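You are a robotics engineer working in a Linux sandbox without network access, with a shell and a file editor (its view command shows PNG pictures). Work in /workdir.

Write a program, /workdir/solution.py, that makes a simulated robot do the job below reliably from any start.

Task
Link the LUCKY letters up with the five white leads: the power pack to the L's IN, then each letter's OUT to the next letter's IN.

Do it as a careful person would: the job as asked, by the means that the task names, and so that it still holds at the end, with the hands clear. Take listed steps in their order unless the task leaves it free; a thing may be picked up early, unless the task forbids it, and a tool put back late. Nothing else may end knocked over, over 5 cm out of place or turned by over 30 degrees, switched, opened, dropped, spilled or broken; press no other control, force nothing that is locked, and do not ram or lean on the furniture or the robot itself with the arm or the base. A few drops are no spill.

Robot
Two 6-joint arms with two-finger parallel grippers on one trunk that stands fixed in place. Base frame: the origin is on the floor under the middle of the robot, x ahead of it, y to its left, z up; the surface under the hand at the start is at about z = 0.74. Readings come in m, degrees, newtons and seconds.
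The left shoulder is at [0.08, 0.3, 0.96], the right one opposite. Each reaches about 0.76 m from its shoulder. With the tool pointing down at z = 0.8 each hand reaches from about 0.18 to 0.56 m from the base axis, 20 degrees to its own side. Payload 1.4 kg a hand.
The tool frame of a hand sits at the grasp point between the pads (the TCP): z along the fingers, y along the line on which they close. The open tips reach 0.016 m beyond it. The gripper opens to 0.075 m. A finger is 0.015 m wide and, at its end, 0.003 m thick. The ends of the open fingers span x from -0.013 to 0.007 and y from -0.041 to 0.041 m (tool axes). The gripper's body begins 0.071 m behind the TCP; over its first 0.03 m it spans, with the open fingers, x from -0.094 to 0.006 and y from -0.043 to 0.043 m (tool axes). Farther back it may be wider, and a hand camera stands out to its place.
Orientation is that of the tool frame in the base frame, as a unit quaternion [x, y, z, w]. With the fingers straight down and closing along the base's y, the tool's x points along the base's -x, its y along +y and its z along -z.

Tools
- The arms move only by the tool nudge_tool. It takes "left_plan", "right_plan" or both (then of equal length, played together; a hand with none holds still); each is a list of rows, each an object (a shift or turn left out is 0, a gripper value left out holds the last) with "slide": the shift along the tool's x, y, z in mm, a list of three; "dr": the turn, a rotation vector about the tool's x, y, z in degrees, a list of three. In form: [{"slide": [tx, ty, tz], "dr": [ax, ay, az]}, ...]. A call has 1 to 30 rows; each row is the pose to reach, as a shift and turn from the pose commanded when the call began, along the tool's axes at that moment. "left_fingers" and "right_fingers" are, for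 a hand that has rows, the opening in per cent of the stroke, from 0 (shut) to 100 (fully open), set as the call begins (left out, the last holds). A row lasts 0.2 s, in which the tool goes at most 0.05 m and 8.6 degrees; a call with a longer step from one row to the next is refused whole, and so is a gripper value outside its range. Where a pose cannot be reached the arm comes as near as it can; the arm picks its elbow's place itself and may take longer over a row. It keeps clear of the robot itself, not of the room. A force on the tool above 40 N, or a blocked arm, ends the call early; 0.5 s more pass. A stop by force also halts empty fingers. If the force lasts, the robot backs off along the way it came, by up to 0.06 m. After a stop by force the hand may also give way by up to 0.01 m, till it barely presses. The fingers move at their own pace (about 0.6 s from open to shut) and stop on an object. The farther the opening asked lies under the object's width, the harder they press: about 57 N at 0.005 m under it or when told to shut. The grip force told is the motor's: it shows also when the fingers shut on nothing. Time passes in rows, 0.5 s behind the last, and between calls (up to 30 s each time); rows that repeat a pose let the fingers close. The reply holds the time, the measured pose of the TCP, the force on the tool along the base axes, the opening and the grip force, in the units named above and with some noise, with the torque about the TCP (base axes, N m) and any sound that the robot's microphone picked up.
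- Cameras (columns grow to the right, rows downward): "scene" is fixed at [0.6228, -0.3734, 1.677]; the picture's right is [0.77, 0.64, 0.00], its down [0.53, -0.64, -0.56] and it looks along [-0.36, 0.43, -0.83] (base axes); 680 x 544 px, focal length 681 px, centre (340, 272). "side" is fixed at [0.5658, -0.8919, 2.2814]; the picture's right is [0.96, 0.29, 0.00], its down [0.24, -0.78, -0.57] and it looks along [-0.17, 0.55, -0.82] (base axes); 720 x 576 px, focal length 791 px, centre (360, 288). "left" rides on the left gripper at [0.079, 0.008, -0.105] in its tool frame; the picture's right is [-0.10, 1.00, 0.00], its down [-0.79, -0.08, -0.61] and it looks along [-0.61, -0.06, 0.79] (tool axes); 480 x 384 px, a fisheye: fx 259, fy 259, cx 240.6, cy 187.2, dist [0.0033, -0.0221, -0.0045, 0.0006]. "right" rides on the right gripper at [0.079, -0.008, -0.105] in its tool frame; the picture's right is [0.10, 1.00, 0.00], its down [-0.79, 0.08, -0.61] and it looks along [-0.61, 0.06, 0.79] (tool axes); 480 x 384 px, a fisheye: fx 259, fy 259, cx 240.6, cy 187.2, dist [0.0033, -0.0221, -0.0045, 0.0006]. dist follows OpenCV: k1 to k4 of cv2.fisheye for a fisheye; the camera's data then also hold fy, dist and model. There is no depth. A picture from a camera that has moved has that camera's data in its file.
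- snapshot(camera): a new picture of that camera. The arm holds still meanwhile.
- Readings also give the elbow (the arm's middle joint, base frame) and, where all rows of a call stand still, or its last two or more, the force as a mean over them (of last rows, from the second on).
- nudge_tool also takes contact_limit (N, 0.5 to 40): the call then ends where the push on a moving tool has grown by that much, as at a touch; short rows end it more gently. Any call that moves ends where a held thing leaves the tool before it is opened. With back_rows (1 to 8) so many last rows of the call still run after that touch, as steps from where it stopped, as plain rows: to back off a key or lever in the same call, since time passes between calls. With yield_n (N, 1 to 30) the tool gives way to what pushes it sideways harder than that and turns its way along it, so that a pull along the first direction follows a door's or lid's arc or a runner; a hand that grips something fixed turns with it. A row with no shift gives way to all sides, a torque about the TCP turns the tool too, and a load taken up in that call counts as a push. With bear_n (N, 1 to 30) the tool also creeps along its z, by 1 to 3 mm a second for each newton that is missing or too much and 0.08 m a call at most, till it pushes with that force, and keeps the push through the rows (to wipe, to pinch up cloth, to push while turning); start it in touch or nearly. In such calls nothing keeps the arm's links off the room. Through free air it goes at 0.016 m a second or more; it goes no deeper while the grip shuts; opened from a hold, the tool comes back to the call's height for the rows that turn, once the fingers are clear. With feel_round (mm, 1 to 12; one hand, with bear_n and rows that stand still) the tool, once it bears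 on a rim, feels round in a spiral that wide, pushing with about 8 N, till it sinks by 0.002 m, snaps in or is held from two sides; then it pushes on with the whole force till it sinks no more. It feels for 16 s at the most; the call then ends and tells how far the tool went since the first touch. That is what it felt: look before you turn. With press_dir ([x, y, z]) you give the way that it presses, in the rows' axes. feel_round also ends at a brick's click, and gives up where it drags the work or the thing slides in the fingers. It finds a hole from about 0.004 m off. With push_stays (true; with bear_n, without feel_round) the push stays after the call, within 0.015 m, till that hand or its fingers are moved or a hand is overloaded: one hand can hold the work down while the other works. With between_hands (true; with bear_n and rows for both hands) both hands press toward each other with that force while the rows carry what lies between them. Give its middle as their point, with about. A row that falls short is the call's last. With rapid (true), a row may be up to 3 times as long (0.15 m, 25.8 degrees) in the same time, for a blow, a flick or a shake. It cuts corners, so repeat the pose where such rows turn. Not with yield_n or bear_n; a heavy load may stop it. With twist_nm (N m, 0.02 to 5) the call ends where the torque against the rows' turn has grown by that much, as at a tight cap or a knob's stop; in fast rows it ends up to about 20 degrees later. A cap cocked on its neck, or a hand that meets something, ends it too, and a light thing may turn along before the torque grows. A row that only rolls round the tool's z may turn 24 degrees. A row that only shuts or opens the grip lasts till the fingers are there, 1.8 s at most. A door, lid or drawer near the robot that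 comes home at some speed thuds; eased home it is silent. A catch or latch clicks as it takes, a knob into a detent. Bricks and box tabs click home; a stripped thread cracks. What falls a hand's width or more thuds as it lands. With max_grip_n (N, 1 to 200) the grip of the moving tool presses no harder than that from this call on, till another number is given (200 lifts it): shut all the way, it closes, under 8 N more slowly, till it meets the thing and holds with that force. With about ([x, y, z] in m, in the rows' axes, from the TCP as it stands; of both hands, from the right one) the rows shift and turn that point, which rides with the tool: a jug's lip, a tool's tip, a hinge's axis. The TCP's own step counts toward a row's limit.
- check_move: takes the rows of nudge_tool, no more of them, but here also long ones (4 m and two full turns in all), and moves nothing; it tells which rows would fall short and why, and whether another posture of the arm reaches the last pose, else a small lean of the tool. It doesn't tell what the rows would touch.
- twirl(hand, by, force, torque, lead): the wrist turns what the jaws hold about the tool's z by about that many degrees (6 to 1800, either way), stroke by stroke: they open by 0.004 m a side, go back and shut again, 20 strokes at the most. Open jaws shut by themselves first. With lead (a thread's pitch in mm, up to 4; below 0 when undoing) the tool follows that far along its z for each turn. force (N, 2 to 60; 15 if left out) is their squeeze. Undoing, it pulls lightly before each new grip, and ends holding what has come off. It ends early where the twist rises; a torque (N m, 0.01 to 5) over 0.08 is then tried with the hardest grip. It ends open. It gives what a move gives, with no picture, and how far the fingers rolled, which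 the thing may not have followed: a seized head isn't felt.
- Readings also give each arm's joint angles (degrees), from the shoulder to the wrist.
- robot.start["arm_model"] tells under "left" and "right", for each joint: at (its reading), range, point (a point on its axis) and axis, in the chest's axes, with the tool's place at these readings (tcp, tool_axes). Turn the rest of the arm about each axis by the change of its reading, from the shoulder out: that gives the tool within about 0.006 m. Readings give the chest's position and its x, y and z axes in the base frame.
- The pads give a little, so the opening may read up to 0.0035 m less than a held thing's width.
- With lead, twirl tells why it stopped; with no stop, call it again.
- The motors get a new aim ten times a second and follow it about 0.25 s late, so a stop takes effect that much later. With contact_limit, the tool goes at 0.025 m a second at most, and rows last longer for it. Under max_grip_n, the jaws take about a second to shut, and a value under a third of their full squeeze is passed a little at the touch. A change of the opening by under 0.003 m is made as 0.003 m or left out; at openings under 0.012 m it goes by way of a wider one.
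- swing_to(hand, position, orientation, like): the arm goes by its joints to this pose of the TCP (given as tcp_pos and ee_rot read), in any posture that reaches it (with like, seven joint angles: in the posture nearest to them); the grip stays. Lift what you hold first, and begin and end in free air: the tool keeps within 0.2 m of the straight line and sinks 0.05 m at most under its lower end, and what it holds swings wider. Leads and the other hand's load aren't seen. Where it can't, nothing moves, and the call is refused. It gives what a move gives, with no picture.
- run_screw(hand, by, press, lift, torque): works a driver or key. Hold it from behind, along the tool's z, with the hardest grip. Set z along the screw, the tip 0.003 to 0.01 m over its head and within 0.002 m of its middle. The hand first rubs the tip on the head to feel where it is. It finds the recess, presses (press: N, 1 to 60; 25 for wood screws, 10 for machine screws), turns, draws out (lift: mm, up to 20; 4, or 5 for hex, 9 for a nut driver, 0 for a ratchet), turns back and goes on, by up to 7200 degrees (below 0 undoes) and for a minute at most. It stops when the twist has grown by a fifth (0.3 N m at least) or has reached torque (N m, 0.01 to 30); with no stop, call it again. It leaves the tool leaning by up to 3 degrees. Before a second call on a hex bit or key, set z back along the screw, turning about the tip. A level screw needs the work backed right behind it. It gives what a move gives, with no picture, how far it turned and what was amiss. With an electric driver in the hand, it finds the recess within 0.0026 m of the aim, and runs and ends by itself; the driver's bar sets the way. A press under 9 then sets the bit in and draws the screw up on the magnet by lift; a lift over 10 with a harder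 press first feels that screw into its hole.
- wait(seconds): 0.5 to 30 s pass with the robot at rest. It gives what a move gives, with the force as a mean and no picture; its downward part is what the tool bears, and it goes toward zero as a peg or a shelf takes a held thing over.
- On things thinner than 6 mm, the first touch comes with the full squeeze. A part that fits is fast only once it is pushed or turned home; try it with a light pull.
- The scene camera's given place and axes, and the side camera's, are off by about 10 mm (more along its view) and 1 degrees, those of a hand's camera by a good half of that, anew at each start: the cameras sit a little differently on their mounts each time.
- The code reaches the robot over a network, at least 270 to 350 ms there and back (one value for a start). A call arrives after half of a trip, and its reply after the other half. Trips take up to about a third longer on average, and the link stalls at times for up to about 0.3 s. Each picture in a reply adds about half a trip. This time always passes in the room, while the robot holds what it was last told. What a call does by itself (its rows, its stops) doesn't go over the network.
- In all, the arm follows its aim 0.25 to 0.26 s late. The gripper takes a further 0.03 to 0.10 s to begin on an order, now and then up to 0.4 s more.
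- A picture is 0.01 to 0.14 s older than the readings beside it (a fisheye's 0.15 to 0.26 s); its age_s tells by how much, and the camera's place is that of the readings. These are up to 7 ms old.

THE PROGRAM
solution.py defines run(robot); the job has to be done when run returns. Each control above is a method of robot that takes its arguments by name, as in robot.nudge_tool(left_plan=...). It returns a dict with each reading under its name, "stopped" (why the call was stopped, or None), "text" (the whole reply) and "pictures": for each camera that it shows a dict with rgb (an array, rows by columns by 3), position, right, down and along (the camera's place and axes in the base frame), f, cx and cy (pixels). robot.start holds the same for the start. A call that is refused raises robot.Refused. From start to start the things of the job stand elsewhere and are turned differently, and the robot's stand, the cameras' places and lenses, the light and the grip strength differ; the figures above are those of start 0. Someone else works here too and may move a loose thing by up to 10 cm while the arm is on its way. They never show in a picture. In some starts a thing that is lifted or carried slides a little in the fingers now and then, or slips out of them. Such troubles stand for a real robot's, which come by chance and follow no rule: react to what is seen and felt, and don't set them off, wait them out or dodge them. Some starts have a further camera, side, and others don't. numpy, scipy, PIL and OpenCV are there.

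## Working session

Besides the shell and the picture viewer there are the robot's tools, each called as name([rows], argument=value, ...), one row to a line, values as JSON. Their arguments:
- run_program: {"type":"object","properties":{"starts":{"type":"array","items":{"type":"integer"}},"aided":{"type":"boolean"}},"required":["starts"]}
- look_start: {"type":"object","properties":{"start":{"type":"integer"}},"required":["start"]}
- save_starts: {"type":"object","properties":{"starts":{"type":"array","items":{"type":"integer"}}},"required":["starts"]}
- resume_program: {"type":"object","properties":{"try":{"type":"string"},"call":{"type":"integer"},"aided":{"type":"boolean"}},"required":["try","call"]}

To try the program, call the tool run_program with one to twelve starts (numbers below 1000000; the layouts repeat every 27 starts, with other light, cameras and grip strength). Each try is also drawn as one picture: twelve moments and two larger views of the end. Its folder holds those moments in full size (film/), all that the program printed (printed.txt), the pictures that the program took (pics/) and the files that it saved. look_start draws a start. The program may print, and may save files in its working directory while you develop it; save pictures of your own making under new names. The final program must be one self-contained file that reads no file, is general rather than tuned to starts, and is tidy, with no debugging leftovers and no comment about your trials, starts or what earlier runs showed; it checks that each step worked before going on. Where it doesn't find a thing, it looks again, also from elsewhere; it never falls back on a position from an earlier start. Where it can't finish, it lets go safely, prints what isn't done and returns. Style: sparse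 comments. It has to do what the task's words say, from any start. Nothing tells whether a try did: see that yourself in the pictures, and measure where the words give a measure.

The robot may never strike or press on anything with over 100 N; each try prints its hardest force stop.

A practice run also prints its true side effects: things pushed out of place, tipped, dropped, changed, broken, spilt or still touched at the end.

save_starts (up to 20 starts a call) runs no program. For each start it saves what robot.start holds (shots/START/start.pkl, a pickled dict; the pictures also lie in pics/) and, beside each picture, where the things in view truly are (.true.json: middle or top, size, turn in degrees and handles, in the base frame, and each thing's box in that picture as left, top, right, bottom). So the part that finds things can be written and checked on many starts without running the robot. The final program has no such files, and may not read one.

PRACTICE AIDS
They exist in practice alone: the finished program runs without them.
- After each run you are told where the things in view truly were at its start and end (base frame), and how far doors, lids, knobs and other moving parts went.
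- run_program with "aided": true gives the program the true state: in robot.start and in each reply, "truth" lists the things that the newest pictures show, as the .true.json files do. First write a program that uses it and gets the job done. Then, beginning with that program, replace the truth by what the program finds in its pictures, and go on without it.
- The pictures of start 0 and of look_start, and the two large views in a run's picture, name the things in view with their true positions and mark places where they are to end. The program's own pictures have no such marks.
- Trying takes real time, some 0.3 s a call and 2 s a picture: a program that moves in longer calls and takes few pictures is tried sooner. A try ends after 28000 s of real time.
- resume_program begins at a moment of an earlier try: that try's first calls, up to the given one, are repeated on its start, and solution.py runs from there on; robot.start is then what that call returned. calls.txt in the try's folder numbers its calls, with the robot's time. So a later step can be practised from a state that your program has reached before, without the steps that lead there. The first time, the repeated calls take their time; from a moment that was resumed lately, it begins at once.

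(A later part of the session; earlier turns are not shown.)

```bash
cd /workdir; cat hand.py; cat build.py devrun.py summ.py hv.py
```

```text
from core import *


class Hand:
    """One arm, moved in the surveyed frame, with the friction of its joints allowed for."""

    STIFFNESS = np.array([80.0, 80, 80, 10, 10, 10])
    FRICTION = np.radians([0.3, 1.05, 0.85, 0.85, 0.55, 0.52])
    CAMERA = np.array([0.079, 0, -0.105])
    HULL = np.array([[x, y * s, z] for s in (-1, 1) for x, y, z in [
        (-0.008, 0.015, 0.016), (-0.094, 0.043, -0.071), (0.006, 0.043, -0.071), (-0.094, 0.043, -0.101),
        (0.1, 0.035, -0.09), (0.1, 0.035, -0.13), (-0.08, 0.04, -0.2), (-0.044, 0.045, -0.24)]])

    def __init__(self, robot, side, survey):
        self.robot, self.side, self.survey = robot, side, survey
        self.sign = 1 if side == "left" else -1
        self.chain = Chain(robot.start["arm_model"][side], np.array(robot.start["chest position"]))
        self.read(robot.start)
        self.aim, self.slack = self.q, np.zeros(6)
        self.up, self.down = self.FRICTION, -self.FRICTION
        self.home, self.parked = self.q, True

    def read(self, reply):
        R = Rotation.from_quat(reply[self.side + "_ee_rot"]).as_matrix()
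        q = np.radians(reply[self.side + "_joint angles"])[JOINTS]
        self.q = self.chain.solve(np.array(reply[self.side + "_tcp_pos"]), R, q, 3)
        self.force = np.array(reply[self.side + "_ft_force"])
        self.gap = reply[self.side + "_finger_gap"]
        self.snap = "snap" in str(reply.get("heard"))

    def pose(self, q=None):
        x = self.survey.x[self.survey.block(self.side)]
        p, R = self.chain.pose((self.q if q is None else q) + x[:6] + self.slack)[:2]
        return p + x[12:], R

    def joints(self, p, R, q=None):
        x = self.survey.x[self.survey.block(self.side)]
        offset = x[:6] + self.slack
        return self.chain.solve(p - x[12:], R, (self.q if q is None else q) + offset) - offset

    def strain(self, p, R):
        """How awkward a low pose is for this arm: inf if it is out of reach, or too near the row or the trunk."""
        hull = p + self.HULL @ R.T
        depth, run = ((hull - self.survey.sockets()[0]) @ np.array([self.survey.inward, self.survey.along]).T).T
        room = np.where(hull[:, 2] > LETTER_TOP, 1, np.where(hull[:, 2] > SOCKET_Z + 0.04, 0.009, 0))
        if (depth > room).any() or (self.sign * hull[:, 1]).min() < -0.2 or run.min() < -0.2 or run.max() > 0.82:
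            return np.inf
        q = self.joints(p, R, self.home)
        p1, R1 = self.pose(q)
        margin = np.minimum(q - self.chain.range[:, 0], self.chain.range[:, 1] - q).min()
        tcp, axes = self.chain.pose(q)[:2]
        camera = tcp + axes @ self.CAMERA
        if (np.linalg.norm(p1 - p) + np.abs(R1 - R).max() > 1e-3 or margin < np.radians(4) or q[2] < np.radians(25)
                or camera[0] < (0.196 if camera[2] < 0.848 or abs(axes[1, 0]) > 0.5 else 0.172)):
            return np.inf
        return 0.1 / margin + 0.3 / q[2] + max(0, 0.05 - self.sign * p[1]) * 8

    def slide(self, way):
        """Joint rates that shift the tool along a direction."""
        return np.linalg.solve(self.chain.jacobian(self.q), np.r_[way, 0, 0, 0])

    def send(self, aims, fingers=None):
        """Play joint aims as rows; returns whether all of them ran."""
        aims = [q for a, b in zip([self.aim] + aims, aims) for q in self.between(a, b)]
        while aims:
            p0, R0 = self.chain.pose(self.aim)[:2]
            part, aims, before = aims[:30], aims[30:], self.q
            rows = [{"slide": (R0.T @ (p - p0) * 1000).tolist(), "dr": np.degrees(rotvec(R0.T @ R)).tolist()}
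                    for p, R, *_ in map(self.chain.pose, part)]
            order = {self.side + "_plan": rows}
            if fingers is not None:
                order[self.side + "_fingers"] = fingers
            reply = self.robot.nudge_tool(**order)
            self.read(reply)
            if reply["stopped"]:
                self.aim = self.q
                return False
            if "out of reach" in reply["text"]:
                self.aim = self.q + np.clip(4 * (self.q - before), -self.FRICTION, self.FRICTION)
                return False
            self.aim = part[-1]
            self.learn(self.q - before)
        return True

    def between(self, a, b):
        (p0, R0), (p1, R1) = self.chain.pose(a)[:2], self.chain.pose(b)[:2]
        if np.linalg.norm(p1 - p0) < 0.046 and np.linalg.norm(rotvec(R0.T @ R1)) < np.radians(8):
            return [b]
        return self.between(a, (a + b) / 2) + self.between((a + b) / 2, b)

    def learn(self, moved):
        """A joint that moved now trails its aim by just its friction."""
        lag, least = self.aim - self.q, np.radians(0.12)
        up = np.where(moved > least, lag, np.maximum(self.up, lag))
        down = np.where(moved < -least, lag, np.minimum(self.down, lag))
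        self.down = np.where(moved > least, np.minimum(down, up - self.FRICTION), down)
        self.up = np.where(moved < -least, np.maximum(up, down + self.FRICTION), up)

    def move(self, p, R, pace=0.025, hold=1, fingers=None):
        """Along a straight line, by so much a row."""
        self.up, self.down = self.FRICTION, -self.FRICTION
        (p0, R0), q, aims = self.pose(), self.q, []
        turn, lead = rotvec(R0.T @ R), np.clip(self.aim - q, self.down, self.up)
        n = int(np.ceil(max(np.linalg.norm(p - p0) / pace, np.linalg.norm(turn) / np.radians(5), 1)))
        for k in range(1, n + 1):
            last, q = q, self.joints(p0 + (p - p0) * k / n, R0 @ rot(turn * k / n), q)
            lead = np.clip(lead + 4 * (q - last), self.down, self.up)
            aims.append(q + lead)
        return self.send(aims + aims[-1:] * hold, fingers)

    def travel(self, p, R, fingers=None):
        """Go there by way of a height at which the gripper's body clears the letters."""
        self.parked = False
        here, now = self.pose()
        farthest = self.survey.x[30] - 0.035 if self.survey.found else 1
        if here[2] < 0.84 and not self.move(np.r_[min(here[0], farthest), here[1], 0.865], now, hold=0):
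            return False
        if p[2] < 0.84 and not self.move(np.r_[min(p[0], farthest), p[1], 0.865], R, 0.035, 0, fingers):
            return False
        return self.move(p, R, 0.02 if p[2] < 0.84 else 0.035, 3, fingers)

    def run_up(self, q, way):
        """Back off and come to q along a direction, each joint turning one way only, so that its lag repeats."""
        slide = self.slide(way)
        lead, back = np.sign(slide) * self.FRICTION, slide * 0.009 + np.sign(slide) * np.radians(0.3)
        ramp = [q + lead - back * (1 - t) ** 1.5 for t in np.linspace(0, 1, 9)]
        return self.send([q - back - lead] * 3 + [q - back] + ramp + ramp[-1:])

    def go_on(self, shift):
        """Carry on from a run-up by a short shift."""
        turn, n = self.slide(shift), max(3, int(np.linalg.norm(shift) / 0.002))
        return self.send([self.aim + turn * (1 - (1 - t / n) ** 1.3) for t in range(1, n + 1)])

    def look(self):
        picture = self.robot.snapshot(camera=self.side)["pictures"][self.side]
        view = View(picture, self.side, self.chain, self.q, self.gap)
        self.survey.add(view)
        self.slack = view.slack
        return view
"""python3 build.py dev|final"""
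import sys,re
if sys.argv[1]=='dev':
    open('solution.py','w').write("import sys; sys.path.insert(0,'/workdir')\nfrom devrun import go\ndef run(robot): go(robot)\n")
else:
    out=[]
    for f in('core.py','hand.py','job.py'):
        t=''.join(l for l in open(f) if '# DBG' not in l and not re.match(r'from (core|hand) import|from itertools',l))
        out.append(t.strip('\n'))
    t='\n\n\n'.join(out)+'\n'
    t='"""Plugs the five leads into the LUCKY letters, guided by the cameras on the hands."""\nfrom itertools import product\n\n'+t
    open('solution.py','w').write(t)
import job,hand,core,cv2,numpy as np,traceback,time
from rec import Rec
from t6 import draw
def go(robot,force=False):
    robot=Rec(robot);job.log=robot.log;n=[0];t=time.time();job.FORCE=force
    def note(T,P):
        cv2.imwrite('map%02d.png'%n[0],draw(T,P));robot.log('MAP',n[0],*['%s(%d,%d,%d)%s'%('' if p.socket is None else 'S%d'%p.socket,*np.round(p.front[:2]*1000),round(np.degrees(p.yaw)),'>%d%s'%(P.index(p.mate),'' if p.sure else '?') if p.mate else '') for p in P]);n[0]+=1
    job.note=note;J=[];o=job.Job.__init__
    def init(s,r): o(s,r);J.append(s)
    job.Job.__init__=init
    try: job.run(robot)
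    finally: robot.log('END',len(J[0].seated),'%.0f s'%(time.time()-t));robot.dump(S=J[0].survey)
"""dev: short summary of runs"""
import sys,re,glob,numpy as np
for d in sorted(sum((glob.glob('runs/%s*'%a) for a in sys.argv[1:]),[])):
    t=open(d+'/out.txt').read();L=t.split('\n')
    c=lambda k:sum(k in l for l in L)
    outs={}
    for m in re.finditer(r'socket (\d) out (\S+) q (\S+)',t): outs[int(m[1])]=float(m[2])
    print(d[5:],[l for l in L if 'END' in l][-1:] ,*['%s=%d'%(k.strip(),c(k)) for k in('MAP','  over','run up','FAILED','LOST','DETOUR','NO WAY','STOP','SHORT','   gap','narrow','DRIFT','ROOM','Cord','ROW','?') if c(k)],'out',[outs.get(k) for k in range(10)])
    for l in L:
        m=re.search(r'LINK (\d) (.*)',l)
        if m and '(%d, %d, True)'%(2*int(m[1]),2*int(m[1])+1) not in m[2]: print('   ',l)
    p=open(d+'/printed.txt').read().strip()
    if p: print('    PRINTED',p[-300:])
"""dev: crop views at given calls, with the fitted outline: hv.py run:call ..."""
import rec,sys,numpy as np,cv2,glob
from core import *
from mont import mont
def crop(v,z=4,box=(170,95,310,215)):
    rec.fill(v);x0,y0,x1,y1=box;im=np.clip(v.rgb[y0:y1,x0:x1,::-1]*1.15,0,255).astype(np.uint8)
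    im=cv2.resize(im,None,fx=z,fy=z,interpolation=cv2.INTER_CUBIC)
    if hasattr(v,'last'):
        P,n,e,w=v.last
        for uv,nn,ee,ww in zip(v.project(P),n,e,w):
            c=((uv-[x0,y0]+.5)*z).round().astype(int);cv2.circle(im,tuple(c.tolist()),1,(0,255,0) if ww>.5 and abs(ee)<.9 else (0,0,255),-1)
    return im
if __name__=='__main__':
    ims=[];C={};lab=[]
    for a in sys.argv[1:]:
        if ':' in a: r,s,a=a.split(':');d='runs/%s_start%s'%(r,s);V={v.call:v for v in rec.load(d)['views']}
        ims.append(crop(V[int(a)],3,(180,100,310,220)));lab.append(s+':'+a)
    mont(ims,'v/a.png',3,1,lab)
```

```bash
cd /workdir; cat core.py
```

```text
import cv2
import numpy as np
from scipy import ndimage as ndi
from scipy.optimize import least_squares
from scipy.spatial.transform import Rotation

TABLE = 0.74
SOCKET_Z = TABLE + 0.025
LETTER_TOP = TABLE + 0.18
SOCKET_RUN = np.cumsum([0, 83, 54, 71, 54, 71, 54, 71, 54, 71]) / 1000
PLUG_R, BODY, PIN, BOOT = 0.0061, 0.0263, 0.009, 0.010
CORD, RAISED = 0.255, 0.014
FINGERTIPS = np.array([[0.004, -0.0397, 0.016], [0.004, 0.0397, 0.016]])
JOINTS = [0, 1, 3, 4, 5, 6]
UP = np.array([0.0, 0.0, 1.0])


def rot(v):
    a = np.sqrt(v[0] * v[0] + v[1] * v[1] + v[2] * v[2])
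    if a < 1e-12:
        return np.eye(3)
    x, y, z = v[0] / a, v[1] / a, v[2] / a
    k = np.array([[0, -z, y], [z, 0, -x], [-y, x, 0]])
    return np.eye(3) + np.sin(a) * k + (1 - np.cos(a)) * k @ k


def rotvec(R):
    return Rotation.from_matrix(R).as_rotvec()


def unit(v):
    return v / np.maximum(np.linalg.norm(v, axis=-1, keepdims=True), 1e-12)


def heading(yaw, pitch=0.0):
    return np.array([np.cos(yaw) * np.cos(pitch), np.sin(yaw) * np.cos(pitch), np.sin(pitch)])


def attitude(yaw, tilt):
    """Tool axes with the fingers leaning from straight down toward the heading by tilt."""
    return rot([0, 0, yaw]) @ rot([0, -tilt, 0]) @ np.diag([-1.0, 1, -1])


class Chain:
    def __init__(self, model, chest):
        self.zero = np.radians(model["at"])[JOINTS]
        self.range = np.radians(model["range"])[JOINTS]
        self.points = np.array(model["point"])[JOINTS] + chest
        self.axes = unit(np.array(model["axis"])[JOINTS])
        self.tcp = np.array(model["tcp"]) + chest
        self.R = Rotation.from_matrix(np.array(model["tool_axes"]).T).as_matrix()

    def pose(self, q):
        """TCP, tool axes, and each joint's point and axis."""
        R, t, points, axes = np.eye(3), np.zeros(3), [], []
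        for point, axis, angle in zip(self.points, self.axes, q - self.zero):
            points.append(R @ point + t)
            axes.append(R @ axis)
            r = rot(axis * angle)
            t, R = t + R @ (point - r @ point), R @ r
        return R @ self.tcp + t, R @ self.R, np.array(points), np.array(axes)

    def jacobian(self, q, at=None):
        p, _, points, axes = self.pose(q)
        return np.vstack([np.cross(axes, (p if at is None else at) - points).T, axes.T])

    def solve(self, p, R, q, rounds=30):
        for _ in range(rounds):
            p0, R0, points, axes = self.pose(q)
            e = np.r_[p - p0, rotvec(R @ R0.T)]
            if np.abs(e).max() < 2e-6:
                break
            J = np.vstack([np.cross(axes, p0 - points).T, axes.T])
            d = np.linalg.solve(J.T @ J + 1e-6 * np.eye(6), J.T @ e)
            q = q + d / max(1, np.abs(d).max() / 0.3)
        return q


class View:
    """One picture of a hand's camera; pos and R hold the best guess of where it was taken."""

    def __init__(self, pic, side, chain, q, gap):
        self.lens, self.rgb, self.side, self.chain, self.gap = pic, pic["rgb"], side, chain, gap
        self.pos = np.array(pic["position"], float)
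        self.R = Rotation.from_matrix(np.array([pic["right"], pic["down"], pic["along"]]).T).as_matrix()
        self.read = self.pos, self.R
        self.q, self.marks, self.slack = q, {}, np.zeros(6)
        white = self.rgb[..., 2] - np.float32(0.45) * self.rgb[..., 0]
        self.white = np.maximum(white, white / 4)

    def warp(self, theta):
        k, t = self.lens["dist"], np.minimum(theta, 1.35) ** 2
        return 1 + t * (k[0] + t * (k[1] + t * (k[2] + t * k[3])))

    def pixel(self, c):
        r = np.hypot(c[..., 0], c[..., 1])
        theta = np.arctan2(r, c[..., 2])
        s, lens = theta * self.warp(theta) / np.maximum(r, 1e-12), self.lens
        return np.stack([lens["f"] * s * c[..., 0] + lens["cx"], lens["fy"] * s * c[..., 1] + lens["cy"]], -1) - 0.5

    def project(self, P):
        return self.pixel((P - self.pos) @ self.R)

    def sight(self, uv):
        lens, uv = self.lens, np.asarray(uv, float) + 0.5
        x, y = (uv[..., 0] - lens["cx"]) / lens["f"], (uv[..., 1] - lens["cy"]) / lens["fy"]
        theta = r = np.hypot(x, y)
        for _ in range(8):
            theta = r / self.warp(theta)
        s = np.sin(theta) / np.maximum(r, 1e-12)
        return np.stack([x * s, y * s, np.cos(theta)], -1)

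    def hit(self, uv, point, normal):
        d = self.sight(uv) @ self.R.T
        return self.pos + d * (((point - self.pos) @ normal) / (d @ normal))[..., None]

    def inside(self, uv, margin=2):
        h, w = self.rgb.shape[:2]
        u, v = uv[..., 0], uv[..., 1]
        round_ = np.hypot(u - self.lens["cx"], v - self.lens["cy"]) < 0.98 * self.lens["f"] - margin
        return (u > margin) & (u < w - 1 - margin) & (v > margin) & (v < h - 1 - margin) & round_

    def shows(self, P):
        """Whether points are in the picture and not behind the gripper."""
        eye, rays = (self.pos - self.tcp) @ self.axes, (P - self.pos) @ self.axes
        y, z = np.moveaxis(eye[1:] + rays[..., 1:] * (eye[0] / np.maximum(-rays[..., :1], 1e-6)), -1, 0)
        out = np.abs(y) - self.gap / 2
        finger = (z < 0.021) & (out < 0.005 + 0.42 * (0.016 - z)) & (out > -0.004 - 0.4 * (0.016 - z))
        return self.inside(self.project(P), 3) & ~finger & (z > -0.05)

    def sample(self, image, P):
        uv = self.project(P).astype(np.float32)
        return cv2.remap(image, uv[..., 0], uv[..., 1], cv2.INTER_CUBIC)

    def gold(self):
        a = self.rgb.astype(np.float32)
        return (a[..., 0] + a[..., 1]) / 2 - 0.8 * a[..., 2]


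def ring_pattern(res, blur):
    half = int(0.0105 / res)
    r = np.hypot(*np.mgrid[-half:half + 1, -half:half + 1])
    ring = np.clip(0.0072 / res - r + 0.5, 0, 1) * np.clip(r - 0.003 / res + 0.5, 0, 1)
    return cv2.GaussianBlur(ring.astype(np.float32), (0, 0), blur / res), half


def peak_offset(a, b, c):
    return (a - c) / (2 * (a - 2 * b + c) - 1e-9)


def matches(patch, pattern, least):
    """Offsets from the patch's middle, and scores, of the places where it looks like the pattern."""
    patch = patch + np.float32(0.7) * (np.indices(patch.shape).sum(0) % 2 * 2 - 1).astype(np.float32)
    m = cv2.matchTemplate(patch, pattern, cv2.TM_CCOEFF_NORMED)
    peaks = (m == ndi.maximum_filter(m, len(pattern) // 2)) & (m > least)
    return [(a + peak_offset(*m[a - 1:a + 2, b]) - m.shape[0] // 2, b + peak_offset(*m[a, b - 1:b + 2]) - m.shape[1] // 2,
             float(m[a, b])) for a, b in np.argwhere(peaks[1:-1, 1:-1]) + 1]


def rings_on_plane(view, centre, along, width, height, res, least=0.78):
    """Pixels and scores of the gold rings on an upright patch of plane."""
    blur = 0.7 * np.linalg.norm(centre - view.pos) / view.lens["f"] if width < 0.1 else 0.0009
    pattern, half = ring_pattern(res, max(blur, res))
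    nz, ny = int(height / res) + half, int(width / res) + half
    i, j = np.mgrid[-nz:nz + 1, -ny:ny + 1] * res
    patch = view.sample(view.gold(), centre + i[..., None] * UP + j[..., None] * along)
    found = [(view.project(centre + res * (dz * UP + dy * along)), score) for dz, dy, score in matches(patch, pattern, least)]
    return [f for f in found if view.inside(f[0], 8)]


def find_fingertips(views):
    """Pixels of the two open fingertips: dark wedges that stay put while the table moves behind them."""
    image = np.max([cv2.GaussianBlur(v.rgb[..., 0] - np.float32(0.7) * v.rgb[..., 2], (0, 0), 0.6) for v in views], 0)
    view, res = views[0], 0.00025
    found = []
    for tip in FINGERTIPS:
        out = np.sign(tip[1])
        far = out != np.sign((view.pos - view.tcp) @ view.axes[:, 1])
        z, y = np.mgrid[16:-57:-1, -36:29] * res
        wedge = (z < 0) & (y < 0.001 - 0.2 * z) & (y > -0.001 + (0.44 if far else 0.27) * z)
        pattern = cv2.GaussianBlur(1 - wedge.astype(np.float32), (0, 0), 2.5)
        z, y = np.mgrid[116:-157:-1, -96:89] * res
        P = view.tcp + (tip + np.stack([0 * y, out * y, z], -1)) @ view.axes.T
        patch = view.sample(image, P)
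        patch = np.minimum(patch, np.percentile(patch[:100], 10))
        m = cv2.matchTemplate(patch, pattern, cv2.TM_CCOEFF_NORMED)
        a, b = np.unravel_index(m.argmax(), m.shape)
        if m.max() < 0.8:
            return None
        found.append(view.project(P[a + 16, b + 36]))
    return np.array(found)


class Survey:
    """Joint offsets, camera mounts and the row of sockets, fitted to all rings seen so far."""

    SLACK = np.radians([0.15, 0.15, 0.15, 0.2, 0.2, 0.2])
    SAG = np.r_[np.radians([0, 0.85, 0.15]), np.zeros(12)]
    ARM_SPREAD = np.r_[np.radians([0.5, 0.3, 0.35, 2.2, 1.2, 3.2, 0.5, 0.5, 0.5]), np.array([4, 4, 8, 7, 4, 3]) / 1000]

    def __init__(self):
        self.prior = np.r_[self.SAG, self.SAG, 0, 0, 0]
        self.spread = np.r_[self.ARM_SPREAD, self.ARM_SPREAD, 1.0, 1.0, 0.003]
        self.x, self.views, self.tips, self.labels, self.found = self.prior.copy(), [], {}, {}, False

    def block(self, side):
        return slice(0, 15) if side == "left" else slice(15, 30)

    @property
    def yaw(self):
        return self.x[32]

    @property
    def inward(self):
        return heading(self.yaw)

    @property
    def along(self):
        return heading(self.yaw - np.pi / 2)

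    def sockets(self):
        return np.r_[self.x[30:32], SOCKET_Z] + np.outer(SOCKET_RUN, self.along)

    def marks(self):
        """The ten rings, then the lettering over each."""
        return np.vstack([self.sockets(), self.sockets() + 0.016 * UP + 0.00035 * self.inward])

    def label_patch(self, P, margin=0):
        i, j = np.mgrid[-18 - margin:19 + margin, -45 - margin:46 + margin] * 0.0004
        return P + i[..., None] * UP + j[..., None] * self.along

    def place(self, view):
        x = self.x[self.block(view.side)]
        p0, R0 = view.chain.pose(view.q)[:2]
        view.tcp, view.axes, view.points, view.joint_axes = view.chain.pose(view.q + x[:6] + view.slack)
        view.tcp, view.points, turn = view.tcp + x[12:], view.points + x[12:], view.axes @ R0.T
        pos, R = view.read
        view.R = turn @ R @ rot(x[6:9])
        view.pos = view.tcp + turn @ (pos + R @ x[9:12] - p0)

    def terms(self, view, P, seen):
        """Pixel errors of the points P with their derivatives by the arm's values and by the row's."""
        c = (P - view.pos) @ view.R
        D = np.stack([(view.pixel(c + e * 1e-5) - view.pixel(c - e * 1e-5)) / 2e-5 for e in np.eye(3)], -1)
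        world = D @ view.R.T
        joints = -np.einsum("nij,nkj->nik", world, np.cross(view.joint_axes, P[:, None] - view.points))
        turn = -np.einsum("nij,nkj->nik", D, np.cross(np.eye(3), c[:, None]))
        swing = np.einsum("nij,nj->ni", world, np.cross(UP, P - self.sockets()[0]))
        G = np.zeros((2 * len(P), 33))
        G[:, self.block(view.side)] = np.concatenate([joints, turn, -D, -world], -1).reshape(-1, 15)
        G[:, 30:] = np.concatenate([world[..., :2], swing[..., None]], -1).reshape(-1, 3)
        return (seen - view.pixel(c)).ravel(), G, joints.reshape(-1, 6)

    def settle(self, view, noise=0.3, loose=1.0):
        """Fit the play of the joints in one picture; returns its terms, weighted."""
        self.place(view)
        r, G, J = self.terms(view, self.marks()[list(view.marks)], np.array(list(view.marks.values())))
        r, S = r + J @ view.slack, np.diag((loose * self.SLACK) ** 2)
        var = np.full(len(r), noise ** 2)
        for _ in range(3):
            W = np.linalg.inv(J @ S @ J.T + np.diag(var))
            view.slack = S @ J.T @ W @ r
            view.miss = np.linalg.norm((r - J @ view.slack).reshape(-1, 2), axis=1)
            var = np.repeat(noise ** 2 * (1 + (view.miss / (3 * noise)) ** 2) ** 2, 2)
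        self.place(view)
        return r, G, W

    def fit(self, rounds=3, noise=0.3):
        for _ in range(rounds):
            H = np.diag(self.spread ** -2.0)
            g = H @ (self.prior - self.x)
            for view in self.views:
                if view.marks:
                    r, G, W = self.settle(view, noise)
                    H, g = H + G.T @ W @ G, g + G.T @ W @ r
            for side, (view, seen) in self.tips.items():
                self.place(view)
                r, G, _ = self.terms(view, view.tcp + FINGERTIPS @ view.axes.T, seen)
                G[:, 30:] = G[:, self.block(side)][:, :6] = G[:, self.block(side)][:, 12:] = 0
                H, g = H + G.T @ G / 0.6 ** 2, g + G.T @ r / 0.6 ** 2
            self.x = self.x + np.linalg.solve(H, g)
        self.cov = np.linalg.inv(H)
        for view in self.views:
            self.settle(view, noise) if view.marks else self.place(view)

    def measure(self, view):
        self.place(view)
        view.marks = {}
        for k, P in enumerate(self.marks()):
            ray = P - view.pos
            if not view.inside(view.project(P), 8) or unit(ray) @ self.inward < 0.42 or np.linalg.norm(ray) > 0.48:
                continue
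            found = []
            if k < 10:
                found = rings_on_plane(view, P, self.along, 0.008, 0.008, 0.0004, 0.85)
            elif k in self.labels and np.linalg.norm(ray) < 0.36 and view.shows(self.label_patch(P)[::6, ::6]).all():
                patch = view.sample(view.white, self.label_patch(P, 20))
                found = [(view.project(P + 0.0004 * (dz * UP + dy * self.along)), score)
                         for dz, dy, score in matches(patch, self.labels[k], 0.8)]
            if found:
                view.marks[k] = max(found, key=lambda f: f[1])[0]

    def learn_labels(self):
        """The lettering stays in sight when plugs hide the rings."""
        for k, P in enumerate(self.marks()[10:]):
            views = [v for v in self.views if k in v.marks and v.shows(self.label_patch(P)[::6, ::6]).all()]
            if views:
                view = max(views, key=lambda v: unit(P - v.pos) @ self.inward / np.linalg.norm(P - v.pos))
                self.labels[10 + k] = view.sample(view.white, self.label_patch(P))

    def add(self, view):
        self.place(view)
        if self.found:
            self.measure(view)
            if view.marks:
                self.settle(view)

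    def find_row(self):
        """Bring all loose rings onto one line, then slide the known spacing along it."""
        self.x, best = self.prior.copy(), None
        for view in self.views:
            view.marks, view.slack = {}, np.zeros(6)
        self.fit(2)
        for x in np.arange(0.40, 0.68, 0.04):
            found = [rings_on_plane(v, np.array([x, v.pos[1], SOCKET_Z]), heading(-np.pi / 2), 0.36, 0.06, 0.0008)
                     for v in self.views]
            score = sum(s - 0.75 for f in found for _, s in f)
            if best is None or score > best[0]:
                best = score, x, [(v, np.array([uv for uv, _ in f])) for v, f in zip(self.views, found) if f]
        _, x, seen = best
        if sum(len(uv) for _, uv in seen) < 12:
            return False
        wrists = [3, 4, 5, 18, 19, 20]

        def off_line(a):
            self.x[wrists], errors = a[:6], [a[:6] / self.spread[wrists]]
            for view, uv in seen:
                self.place(view)
                normal = unit(np.cross([a[6], 0, SOCKET_Z] - view.pos, [0, 1, 0]))
                errors.append(view.sight(uv) @ view.R.T @ normal / 0.008)
            return np.concatenate(errors)

        a = np.r_[np.zeros(6), x]
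        for loss in ("soft_l1", "cauchy"):
            a = least_squares(off_line, a, loss=loss, max_nfev=25).x
        on_line = np.abs(off_line(a)[6:]) < 3
        ys = np.vstack([v.hit(uv, a[6] * heading(0), heading(0)) for v, uv in seen])[on_line, 1]
        starts = np.arange(-0.1, 0.7, 0.002)
        apart = np.abs(starts[:, None, None] - SOCKET_RUN[None, :, None] - ys).min(1)
        self.x[30:32] = self.prior[30:32] = a[6], starts[np.exp(-0.5 * (apart / 0.012) ** 2).sum(1).argmax()]
        for gate, noise in ((20, 4), (12, 2), (6, 1), (3, 0.5)):
            for view, uv in seen:
                d = np.linalg.norm(view.project(self.sockets())[:, None] - uv, axis=2)
                view.marks = {k: uv[d[k].argmin()] for k in range(10)
                              if d[k].min() < gate and d[:, d[k].argmin()].argmin() == k}
            self.fit(2, noise)
        matched = sum((v.miss < 1).sum() for v in self.views if v.marks)
        self.trials = matched, len(ys), len(on_line)  # DBG
        for _ in range(2):
            for view in self.views:
                self.measure(view)
            self.fit()
        self.found = len({k for v in self.views for k in v.marks}) == 10 and matched > 0.85 * len(ys)
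        return self.found


def outline(front, axis, eye, held):
    """Points on the white outline of a plug as seen from eye, and the outline's direction there."""
    off = eye - front - ((eye - front) @ axis) * axis
    e1 = unit(off)
    e2 = np.cross(axis, e1)
    edge = np.arccos(min(PLUG_R / np.linalg.norm(off), 0.9))
    behind = 1 if (eye - front) @ axis < -BODY else -1

    def ray(phi):
        return np.outer(np.cos(phi), e1) + np.outer(np.sin(phi), e2)

    phi = np.linspace(-1, 1, 10) * edge * (0.5 if held else 0.8)
    points, tangents = [front + PLUG_R * ray(phi)], [ray(phi + np.pi / 2)]
    for side in (-1, 1):
        back = BODY - np.linspace(0.001, 0.003, 2) if held else np.linspace(0.002, BODY - 0.002, 8)
        points.append(front - np.outer(back, axis) + PLUG_R * ray(np.array([side * edge])))
        tangents.append(np.tile(-side * axis, (len(back), 1)))
        phi = side * (edge + behind * (np.linspace(0.12, 1.1, 8) if held else np.linspace(0.3, 0.8, 3)))
        points.append(front - BODY * axis + PLUG_R * ray(phi))
        tangents.append(behind * ray(phi + np.pi / 2))
    return np.vstack(points), np.vstack(tangents)


def edge_errors(view, points, tangents, reach):
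    """For each outline point: the outward direction in the picture, the distance to the best edge, its strength."""
    uv = view.project(points)
    t = unit(view.project(points + 1e-4 * tangents) - uv)
    n = np.stack([t[:, 1], -t[:, 0]], -1)
    n *= np.sign(n[4] @ (uv[4] - uv[10:].mean(0)))
    s = np.arange(-reach - 1, reach + 1.01, 0.25)
    at = (uv[:, None] + s[:, None] * n[:, None]).astype(np.float32)
    profile = cv2.remap(view.white, at[..., 0], at[..., 1], cv2.INTER_CUBIC)
    drop = -ndi.gaussian_filter1d(profile, 2.5, axis=1, order=1) * 4
    k = (drop * np.exp(-0.5 * (s / reach) ** 2))[:, 4:-4].argmax(1) + 4
    rows = np.arange(len(k))
    for _ in range(3):
        k = np.clip(k + np.sign(drop[rows, k + 1] - drop[rows, k - 1]).astype(int) * (
            np.maximum(drop[rows, k + 1], drop[rows, k - 1]) > drop[rows, k]), 1, len(s) - 2)
    shift = np.clip(peak_offset(drop[rows, k - 1], drop[rows, k], drop[rows, k + 1]), -1, 1)
    return n, s[k] + 0.25 * shift, drop[rows, k] * view.inside(uv, 3)


def fit_plug(view, front, axis, spread, reaches=(6, 3, 2, 1.5), frame=np.eye(3), held=False):
    """Refine a plug's pose. spread: how far it may shift along, and turn about, the frame's axes."""
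    a = np.zeros(6)
    middle = front - axis * BODY / 2
    for reach in reaches:
        for _ in range(2):
            centre, way = middle + frame @ a[:3], rot(frame @ a[3:]) @ axis
            points, tangents = outline(centre + way * BODY / 2, way, view.pos, held)
            n, e, strength = edge_errors(view, points, tangents, reach)
            D = np.stack([view.project(points + d * 1e-5) - view.project(points) for d in np.eye(3)], -1) / 1e-5
            g = np.einsum("ni,nij->nj", n, D)
            J = np.hstack([g @ frame, np.cross(points - centre, g) @ frame])
            weight = np.clip(strength / 3 - 0.5, 0, 1)
            step = np.zeros(6)
            for _ in range(4):
                w = weight / (1 + ((e - J @ step) / (0.3 * reach)) ** 2) ** 2 / 0.4 ** 2
                step = np.linalg.solve(J.T * w @ J + np.diag(spread ** -2.0), J.T * w @ e - a / spread ** 2)
            a += step
    way = rot(frame @ a[3:]) @ axis
    good = weight * (np.abs(e - J @ step) < 0.9)
    view.last = points, n, e - J @ step, weight  # DBG
    return middle + frame @ a[:3] + way * BODY / 2, way, min(good.mean(), 1.5 * good[:10].mean())


class Plug:
    WIDTH = 0.0085, 0.0128

    def __init__(self, front, axis, socket=None):
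        self.front, self.axis, self.socket, self.mate, self.sure = front, axis, socket, None, False

    @property
    def middle(self):
        return self.front - self.axis * BODY / 2

    @property
    def yaw(self):
        return np.arctan2(self.axis[1], self.axis[0])

    def refit(self, view, along, up, reaches, least=0.45):
        """Correct the place from a picture, by about so much along the plug and upward."""
        frame = np.array([self.axis, np.cross(UP, self.axis), UP]).T
        spread = np.array([along, 0.008, up, 0.005, 0.02, 0.2])
        front, axis, quality = fit_plug(view, self.front, self.axis, spread, reaches, frame)
        self.last = (front - self.front) @ frame * 1000, quality  # DBG
        if quality > least:
            middle, self.axis = front - axis * BODY / 2, unit(axis * [1, 1, 0])
            self.front = middle + self.axis * BODY / 2
        return quality > least


class Cord(Plug):
    """A place on a cord, to be pinched like a plug."""

    WIDTH = -0.001, 0.005

    def refit(self, *_):
        return True


class TableMap:
    """Views laid flat on the table, a millimetre to the cell, as a map of how white things are."""

    def __init__(self, views, row_x):
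        ys = [v.pos[1] for v in views]
        self.views, self.origin = views, np.array([0.13, min(ys) - 0.26, TABLE + 0.005])
        shape = int((row_x - self.origin[0]) * 1000), int((np.ptp(ys) + 0.52) * 1000)
        P = self.points(np.moveaxis(np.indices(shape), 0, -1))
        whites, steeps = zip(*(self.flatten(v, P) for v in views))
        self.source, self.seen = np.argmax(steeps, 0), np.max(steeps, 0) > 0
        self.white = np.take_along_axis(np.array(whites), self.source[None], 0)[0] * self.seen
        ridge = cv2.GaussianBlur(self.white, (0, 0), 1) - 0.6 * cv2.GaussianBlur(self.white, (0, 0), 4)
        self.gaps = np.where(self.seen, 3 * np.clip(1 - ridge / 0.5, 0, 1) ** 2, 0.4)

    @staticmethod
    def flatten(view, P):
        steep, rgb = -unit(P - view.pos)[..., 2], view.sample(view.rgb, P).astype(np.float32)
        seen = view.shows(P) & (steep > 0.4)
        red, blue = rgb[..., 0], rgb[..., 2]
        wood = seen & (P[..., 0] > 0.26)
        ratio = np.median(blue[wood] / (red[wood] + 1)) if wood.any() else 0.6
        return np.clip((blue - 1.12 * ratio * red - 2) / (0.2 * red + 12), 0, 1).astype(np.float32), steep * seen

    def points(self, cells):
        return self.origin + np.concatenate([cells, np.zeros_like(cells[..., :1])], -1) / 1000

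    def cells(self, P):
        return (P - self.origin)[..., :2] * 1000

    def value(self, layer, cells, outside=0.0):
        return ndi.map_coordinates(layer, np.moveaxis(cells, -1, 0), order=1, cval=outside)

    def shadow(self, P, by=None):
        """Where a raised point falls on the map, in the view that shows the place by."""
        i, j = np.clip(self.cells(P if by is None else by).astype(int), 0, np.array(self.source.shape) - 1)
        eye = self.views[self.source[i, j]].pos
        return eye + (P - eye) * (eye[2] - self.origin[2]) / (eye[2] - P[2])

    def lying_plugs(self):
        yaws, grid = np.radians(np.arange(0, 360, 10)), np.mgrid[-32:33, -32:33] / 1000
        scores = []
        for yaw in yaws:
            s = grid[0] * np.cos(yaw) + grid[1] * np.sin(yaw) - BODY / 2
            d = np.abs(grid[1] * np.cos(yaw) - grid[0] * np.sin(yaw))
            r = np.where(s > -BODY, PLUG_R, np.where(s > -BODY - BOOT, 0.0033, 0.002))
            span = s > -BODY - BOOT - 0.005
            body = span & (s < 0) & (d < r - 0.0005)
            round_ = span & (s < 0.007) & (d < 0.0105) & ((s > 0.002) | (d > r + 0.0015))
            kernel = (body / body.sum() - round_ / round_.sum()).astype(np.float32)
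            scores.append(cv2.filter2D(self.white, -1, kernel, borderType=cv2.BORDER_CONSTANT))
        best, turn = np.max(scores, 0), np.argmax(scores, 0)
        bare = ndi.uniform_filter(((self.white < 0.15) & self.seen).astype(np.float32), 45)
        peaks = np.argwhere((best == ndi.maximum_filter(best, 13)) & (best > 0.45) & (bare > 0.33))
        found = []
        for i, j in sorted(peaks, key=lambda c: -best[c[0], c[1]]):
            axis = heading(yaws[turn[i, j]])
            middle = np.r_[self.points(np.array([i, j]))[:2], TABLE + PLUG_R]
            if len(best) - i < 285 and all(np.linalg.norm(middle - p.middle) > 0.011 for p in found):
                plug = Plug(middle + axis * BODY / 2, axis)
                plug.score = best[i, j]  # DBG
                if plug.refit(self.views[self.source[i, j]], 0.008, 0.0002, (3, 2, 1.5), 0.5) or best[i, j] > 0.68:
                    found.append(plug)
        return found

    def crowding(self, plug, clear=0.009):
        """How much lies where the fingers would come down, farther than clear from the plug's axis."""
        s, d = np.meshgrid(np.arange(0.003, 0.024, 0.001), np.outer([-1, 1], np.arange(clear, 0.017, 0.001)))
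        P = plug.front - s[..., None] * plug.axis + d[..., None] * np.cross(UP, plug.axis)
        return self.value(self.white, self.cells(P)).mean()

    def tail(self, plug):
        """Cell and heading at which the cord leaves a plug."""
        a, b = (self.cells(self.shadow(plug.front - plug.axis * d)) for d in (BODY, BODY + BOOT))
        return b, np.arctan2(*(b - a)[::-1])

    def follow(self, plug):
        """A beam search along the cord; yields the length, and cells, headings and costs, best first."""
        cell, angle = self.tail(plug)
        cells, angles, costs = cell[None], np.array([angle]), np.zeros(1)
        turns = np.radians([0, -4, 4, -9, 9, -16, 16, -26, 26])
        for length in np.arange(0.003, CORD + 0.06, 0.003):
            angles = (angles[:, None] + turns).ravel()
            cells = np.repeat(cells, len(turns), 0) + 3 * np.stack([np.cos(angles), np.sin(angles)], -1)
            costs = (costs[:, None] + 3.5 * turns ** 2).ravel() + self.value(self.gaps, cells, 0.5)
            order = np.argsort(costs)
            keys = np.c_[cells / 2, angles % (2 * np.pi) / 0.2].astype(int)[order] @ [1 << 20, 1 << 8, 1]
            keep = order[np.sort(np.unique(keys, return_index=True)[1])[:900]]
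            cells, angles, costs = cells[keep], angles[keep], costs[keep]
            yield length, cells, angles, costs

    def trace(self, plug, others):
        """The cost of the best way along the cord into each of the other plugs."""
        ends = [(*self.tail(p), CORD + RAISED * ((p.socket is not None) + (plug.socket is not None))) for p in others]
        best = np.full(len(others), np.inf)
        for length, cells, angles, costs in self.follow(plug):
            for k, (end, way, due) in enumerate(ends):
                off = np.linalg.norm(cells - end, axis=1)
                fits = costs + (off / 3) ** 2 + 4 * (1 + np.cos(angles - way)) + ((length - due) / 0.009) ** 2
                if fits.min() < best[k]: self.length[id(plug), id(others[k])] = length * 1000  # DBG
                best[k] = min(best[k], fits.min())
        return best

    def cord_grips(self, plug):
        """Places on the cord behind a plug, those near it and with room for the fingers first."""
        grips = []
        for length, cells, angles, _ in list(self.follow(plug))[3:36:3]:
            axis = -heading(angles[0])
            grip = Cord(np.r_[self.points(cells[0])[:2], TABLE + PLUG_R] + axis * BODY / 2, axis)
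            grips.append((self.crowding(grip, 0.005) + length, grip))
        return [grip for _, grip in sorted(grips, key=lambda g: g[0])]

    def pair(self, plugs):
        """Give each plug its mate; it is sure of it if no other matching comes near."""
        self.length, self.plugs = {}, plugs  # DBG
        if len(plugs) < 2:
            return
        costs = np.array([self.trace(p, plugs) for p in plugs])
        costs = np.minimum(costs, costs.T)
        self.costs = costs + np.diag(np.full(len(plugs), np.inf))  # DBG
        options = sorted(matchings(costs, tuple(range(len(plugs)))), key=lambda m: m[0])
        least, pairs = options[0]
        for i, j in pairs:
            sure = all((i, j) in other for cost, other in options if cost < least + 7)
            plugs[i].mate, plugs[j].mate, plugs[i].sure, plugs[j].sure = plugs[j], plugs[i], sure, sure
            plugs[i].margin = plugs[j].margin = min(c for c, o in options if (i, j) not in o) - least  # DBG


def matchings(costs, rest, lone=18):
    """Every way to pair off the indices, with its cost."""
    if not rest:
        yield 0, ()
        return
    for cost, pairs in matchings(costs, rest[1:]):
        yield cost + lone, pairs
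    for j in rest[1:]:
        if costs[rest[0], j] < 2 * lone:
            for cost, pairs in matchings(costs, tuple(k for k in rest[1:] if k != j)):
                yield cost + costs[rest[0], j], pairs + ((rest[0], j),)
```

```bash
cd /workdir; grep -n "MAP\|LINK\|direct\|FAILED\|SNAP\|ROOM\|DETOUR\|LOST\|STOP" runs/018_start33/out.txt | cut -c1-220 | head -90
```

```text
4:[38] MAP 0 (309,140,37)>4 (409,29,-11)>2 (421,74,-10)>1 (389,-56,-10) (338,101,36)>0
5:[38] direct 0 [309.14 140.22 746.1 ] yaw 37 left turn 0 strain 0.60
7:[46] MAP 1 (309,140,37)>4 (421,74,-10)>3 (389,-56,-10) (409,28,-11)>1 (338,101,37)>0
8:[46] direct 0 [309.26 140.15 746.1 ] yaw 37 left turn 0 strain 0.60
10:[54] MAP 2 (309,140,38)>4 (412,27,-10)>2 (418,75,-12)>1 (386,-57,-17) (338,102,37)>0
11:[54] direct 0 [309.06 140.35 746.09] yaw 38 left turn 0 strain 0.61
12:[54] DETOUR Plug [309.06 140.35 746.09] left [ 0. 15.  0.] [459.55 203.12 746.1 ]
18:[74] MAP 3 (373,92,-52)>4 (387,-56,-10) (418,75,-10)>3 (409,28,-11)>2 (459,196,-15)>0
19:[74] direct 0 [459.15 195.59 746.1 ] yaw -15 left turn 20 strain 0.53
53:[105]   SNAP
57:[114] MAP 4 S0(520,203,0)>4 (389,-56,-10) (420,74,-10)>3 (409,28,-11)>2 (373,92,-51)>0
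58:[114] direct 1 [372.93  91.72 746.09] yaw -51 left turn 0 strain 0.56
93:[145]   SNAP
98:[154] MAP 5 S0(520,203,0)>1 S1(520,120,0)>0 (409,28,-11)>4 (389,-56,-10) (418,75,-6)>2
99:[154] LINK 0 [(0, 1, True), (1, 0, True)]
101:[158] MAP 6 (378,-100,-10)>3 (447,-164,-19)>2 (432,-208,-17)>1 (386,-53,-11)>0 (418,75,-6)>5 (409,29,-11)>4
102:[158] direct 3 [409.3   28.62 746.1 ] yaw -11 left turn 0 strain 1.12
135:[190]   SNAP
140:[199] MAP 7 S3(519,-5,0)>5 (378,-100,-7)>4 (446,-163,-18)>3 (432,-209,-17)>2 (386,-53,-12)>1 (421,88,45)>0
141:[199] direct 2 [421.01  88.03 746.12] yaw 45 left turn 0 strain 0.65
188:[239]   SNAP
194:[248] MAP 8 S2(520,66,0)>1 S3(519,-5,0)>0 (378,-100,-6)>5 (446,-163,-17)>4 (432,-211,-21)>3 (386,-53,-11)>2
195:[248] LINK 1 [(2, 3, True), (3, 2, True)]
197:[253] MAP 9 (378,-99,-11)>4 (447,-162,-18)>3 (365,-319,14) (435,-210,-20)>1 (387,-52,-11)>0
198:[253] direct 5 [377.69 -99.08 746.11] yaw -11 right turn 0 strain 0.52
231:[285]   SNAP
236:[294] MAP 10 S5(519,-130,0)>4 (365,-319,15) (450,-164,-20)>3 (432,-208,-17)>2 (400,-28,50)>0
237:[294] direct 4 [399.56 -28.44 746.1 ] yaw 50 right turn 0 strain 0.56
282:[340] MAP 11 S4(517,-59,0)>1 S5(519,-130,0)>0 (446,-162,-18)>4 (365,-319,14) (432,-208,-18)>2
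283:[340] direct 4 [517.08 -59.18 764.89] yaw -0 right turn 0 strain 0.49
321:[373] MAP 12 S4(517,-59,0)>1 S5(519,-130,0)>0 (446,-162,-18)>4 (365,-320,13) (432,-208,-18)>2
322:[373] direct 4 [516.86 -59.09 765.06] yaw -0 right turn 0 strain 0.49
348:[398] MAP 13 S4(517,-59,0)>1 S5(519,-130,0)>0 (447,-162,-18)>4 (365,-319,14) (432,-208,-18)>2
349:[398] direct 4 [516.96 -58.94 764.9 ] yaw -0 right turn 0 strain 1.19
376:[425] MAP 14 S4(516,-59,0)>1 S5(519,-130,0)>0 (446,-162,-18)>4 (365,-319,14) (435,-211,-20)>2
377:[425] direct 4 [516.36 -59.34 764.92] yaw -0 right turn 0 strain 1.19
403:[450] MAP 15 S4(516,-59,0)>1 S5(519,-130,0)>0 (449,-164,-20)>4 (365,-319,13) (432,-208,-18)>2
404:[450] direct 4 [516.32 -59.14 764.95] yaw -0 right turn 0 strain 0.49
431:[477] MAP 16 S4(516,-59,0)>1 S5(519,-130,0)>0 (447,-162,-18)>4 (365,-319,14) (432,-208,-18)>2
432:[477] direct 4 [516.45 -58.92 765.08] yaw -0 right turn 0 strain 0.49
458:[502] MAP 17 S4(516,-59,0)>1 S5(519,-130,0)>0 (446,-162,-18)>4 (365,-319,14) (432,-208,-18)>2
459:[502] direct 4 [515.95 -59.25 764.98] yaw -0 right turn 0 strain 0.49
496:[532] MAP 18 S4(517,-59,0)>1 S5(519,-130,0)>0 (447,-162,-18)>4 (365,-319,14) (435,-210,-20)>2
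497:[532] direct 4 [516.66 -59.22 764.98] yaw -0 right turn 0 strain 1.19
521:[557] MAP 19 S4(517,-59,0)>1 S5(519,-130,0)>0 (447,-162,-18)>4 (364,-319,14) (432,-208,-18)>2
522:[557] direct 4 [516.95 -58.94 765.04] yaw -0 right turn 0 strain 1.19
551:[589] MAP 20 S4(515,-59,0)>1 S5(519,-130,0)>0 (432,-208,-18)>3 (447,-162,-17)>2 (380,-363,18)>5 (365,-317,18)>4
552:[589] direct 7 [ 432.31 -207.87  746.11] yaw -18 right turn 0 strain 0.56
595:[627]   SNAP
600:[636] MAP 21 S4(515,-59,0)>1 S5(519,-130,0)>0 S7(519,-255,0)>3 (453,-151,40)>2 (380,-363,17)>5 (365,-317,18)>4
601:[636] direct 6 [ 452.89 -151.4   746.09] yaw 40 right turn 0 strain 0.54
635:[668]   SNAP
639:[676] MAP 22 S4(515,-59,0)>1 S5(519,-130,0)>0 S6(519,-184,0)>3 S7(519,-256,0)>2 (380,-363,18)>5 (365,-317,18)>4
640:[676] LINK 3 [(4, 5, True), (5, 4, True), (6, 7, True), (7, 6, True)]
642:[680] MAP 23 S4(515,-59,0)>1 S5(519,-130,0)>0 (365,-317,18)>3 (380,-362,19)>2
643:[680] direct 8 [ 365.4  -316.81  746.1 ] yaw 18 right turn 0 strain 0.92
682:[718]   SNAP
687:[727] MAP 24 S4(515,-59,0)>1 S5(519,-130,0)>0 S8(519,-309,0)>3 (405,-403,-62)>2
688:[727] direct 9 [ 404.99 -403.18  746.09] yaw -62 right turn 0 strain 0.55
721:[756]   SNAP
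727:[765] MAP 25 S4(515,-59,0)>1 S5(519,-130,0)>0 S8(519,-309,0)>3 S9(518,-380,0)>2
728:[765] LINK 4 [(4, 5, True), (5, 4, True), (8, 9, True), (9, 8, True)]
732:[770] MAP 26 S0(520,203,0)>1 S1(520,120,0)>0 S4(515,-59,0)>3? S5(519,-130,0)>2?
733:[770] LINK 0 [(0, 1, True), (1, 0, True), (4, 5, False), (5, 4, False)]
738:[774] MAP 27 S2(519,66,0) S3(519,-6,0) S4(517,-60,0)>3 S5(519,-130,0)>2 (490,-19,135)
739:[774] LINK 1 [(2, None, False), (3, None, False), (4, 5, True), (5, 4, True)]
745:[779] MAP 28 S4(517,-59,0)>1 S5(519,-130,0)>0
746:[779] direct 4 [517.13 -58.87 764.98] yaw -0 right turn 0 strain 0.49
777:[811] MAP 29 S4(517,-59,0)>1 S5(519,-130,0)>0
778:[811] direct 4 [516.51 -59.24 764.88] yaw -0 right turn 0 strain 0.49
805:[837] MAP 30 S4(517,-59,0)>1 S5(519,-130,0)>0
806:[837] direct 4 [516.69 -59.22 764.88] yaw -0 right turn 0 strain 0.49
832:[861] MAP 31 S4(516,-59,0)>1 S5(519,-130,0)>0
833:[861] direct 4 [515.78 -59.03 764.91] yaw -0 right turn 0 strain 1.19
859:[885] MAP 32 S4(516,-59,0)>1 S5(519,-130,0)>0
860:[885] direct 4 [515.76 -58.82 764.79] yaw -0 right turn 0 strain 1.19
888:[913] MAP 33 S4(516,-59,0)>1 S5(519,-130,0)>0
889:[913] direct 4 [516.47 -58.93 764.79] yaw -0 right turn 0 strain 0.49
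915:[937] MAP 34 S4(517,-59,0)>1 S5(519,-130,0)>0
916:[937] direct 4 [516.77 -59.06 764.91] yaw -0 right turn 0 strain 0.49
945:[965] MAP 35 S4(517,-59,0)>1 S5(519,-130,0)>0
946:[965] direct 4 [516.52 -58.8  764.79] yaw -0 right turn 0 strain 0.49
974:[990] MAP 36 S4(516,-59,0)>1 S5(519,-130,0)>0
975:[990] direct 4 [516.41 -58.83 764.78] yaw -0 right turn 0 strain 1.19
1003:[1015] MAP 37 S4(517,-59,0)>1 S5(519,-130,0)>0
1004:[1015] direct 4 [517.03 -58.79 764.88] yaw -0 right turn 0 strain 1.19
1030:[1039] MAP 38 S4(515,-59,0)>1 S5(519,-130,0)>0 S6(519,-184,0)>3 S7(519,-255,0)>2
1031:[1039] LINK 3 [(4, 5, True), (5, 4, True), (6, 7, True), (7, 6, True)]
1035:[1043] MAP 39 S4(515,-59,0)>1 S5(519,-130,0)>0 S8(519,-309,0)>3 S9(519,-380,0)>2
1036:[1043] LINK 4 [(4, 5, True), (5, 4, True), (8, 9, True), (9, 8, True)]
```

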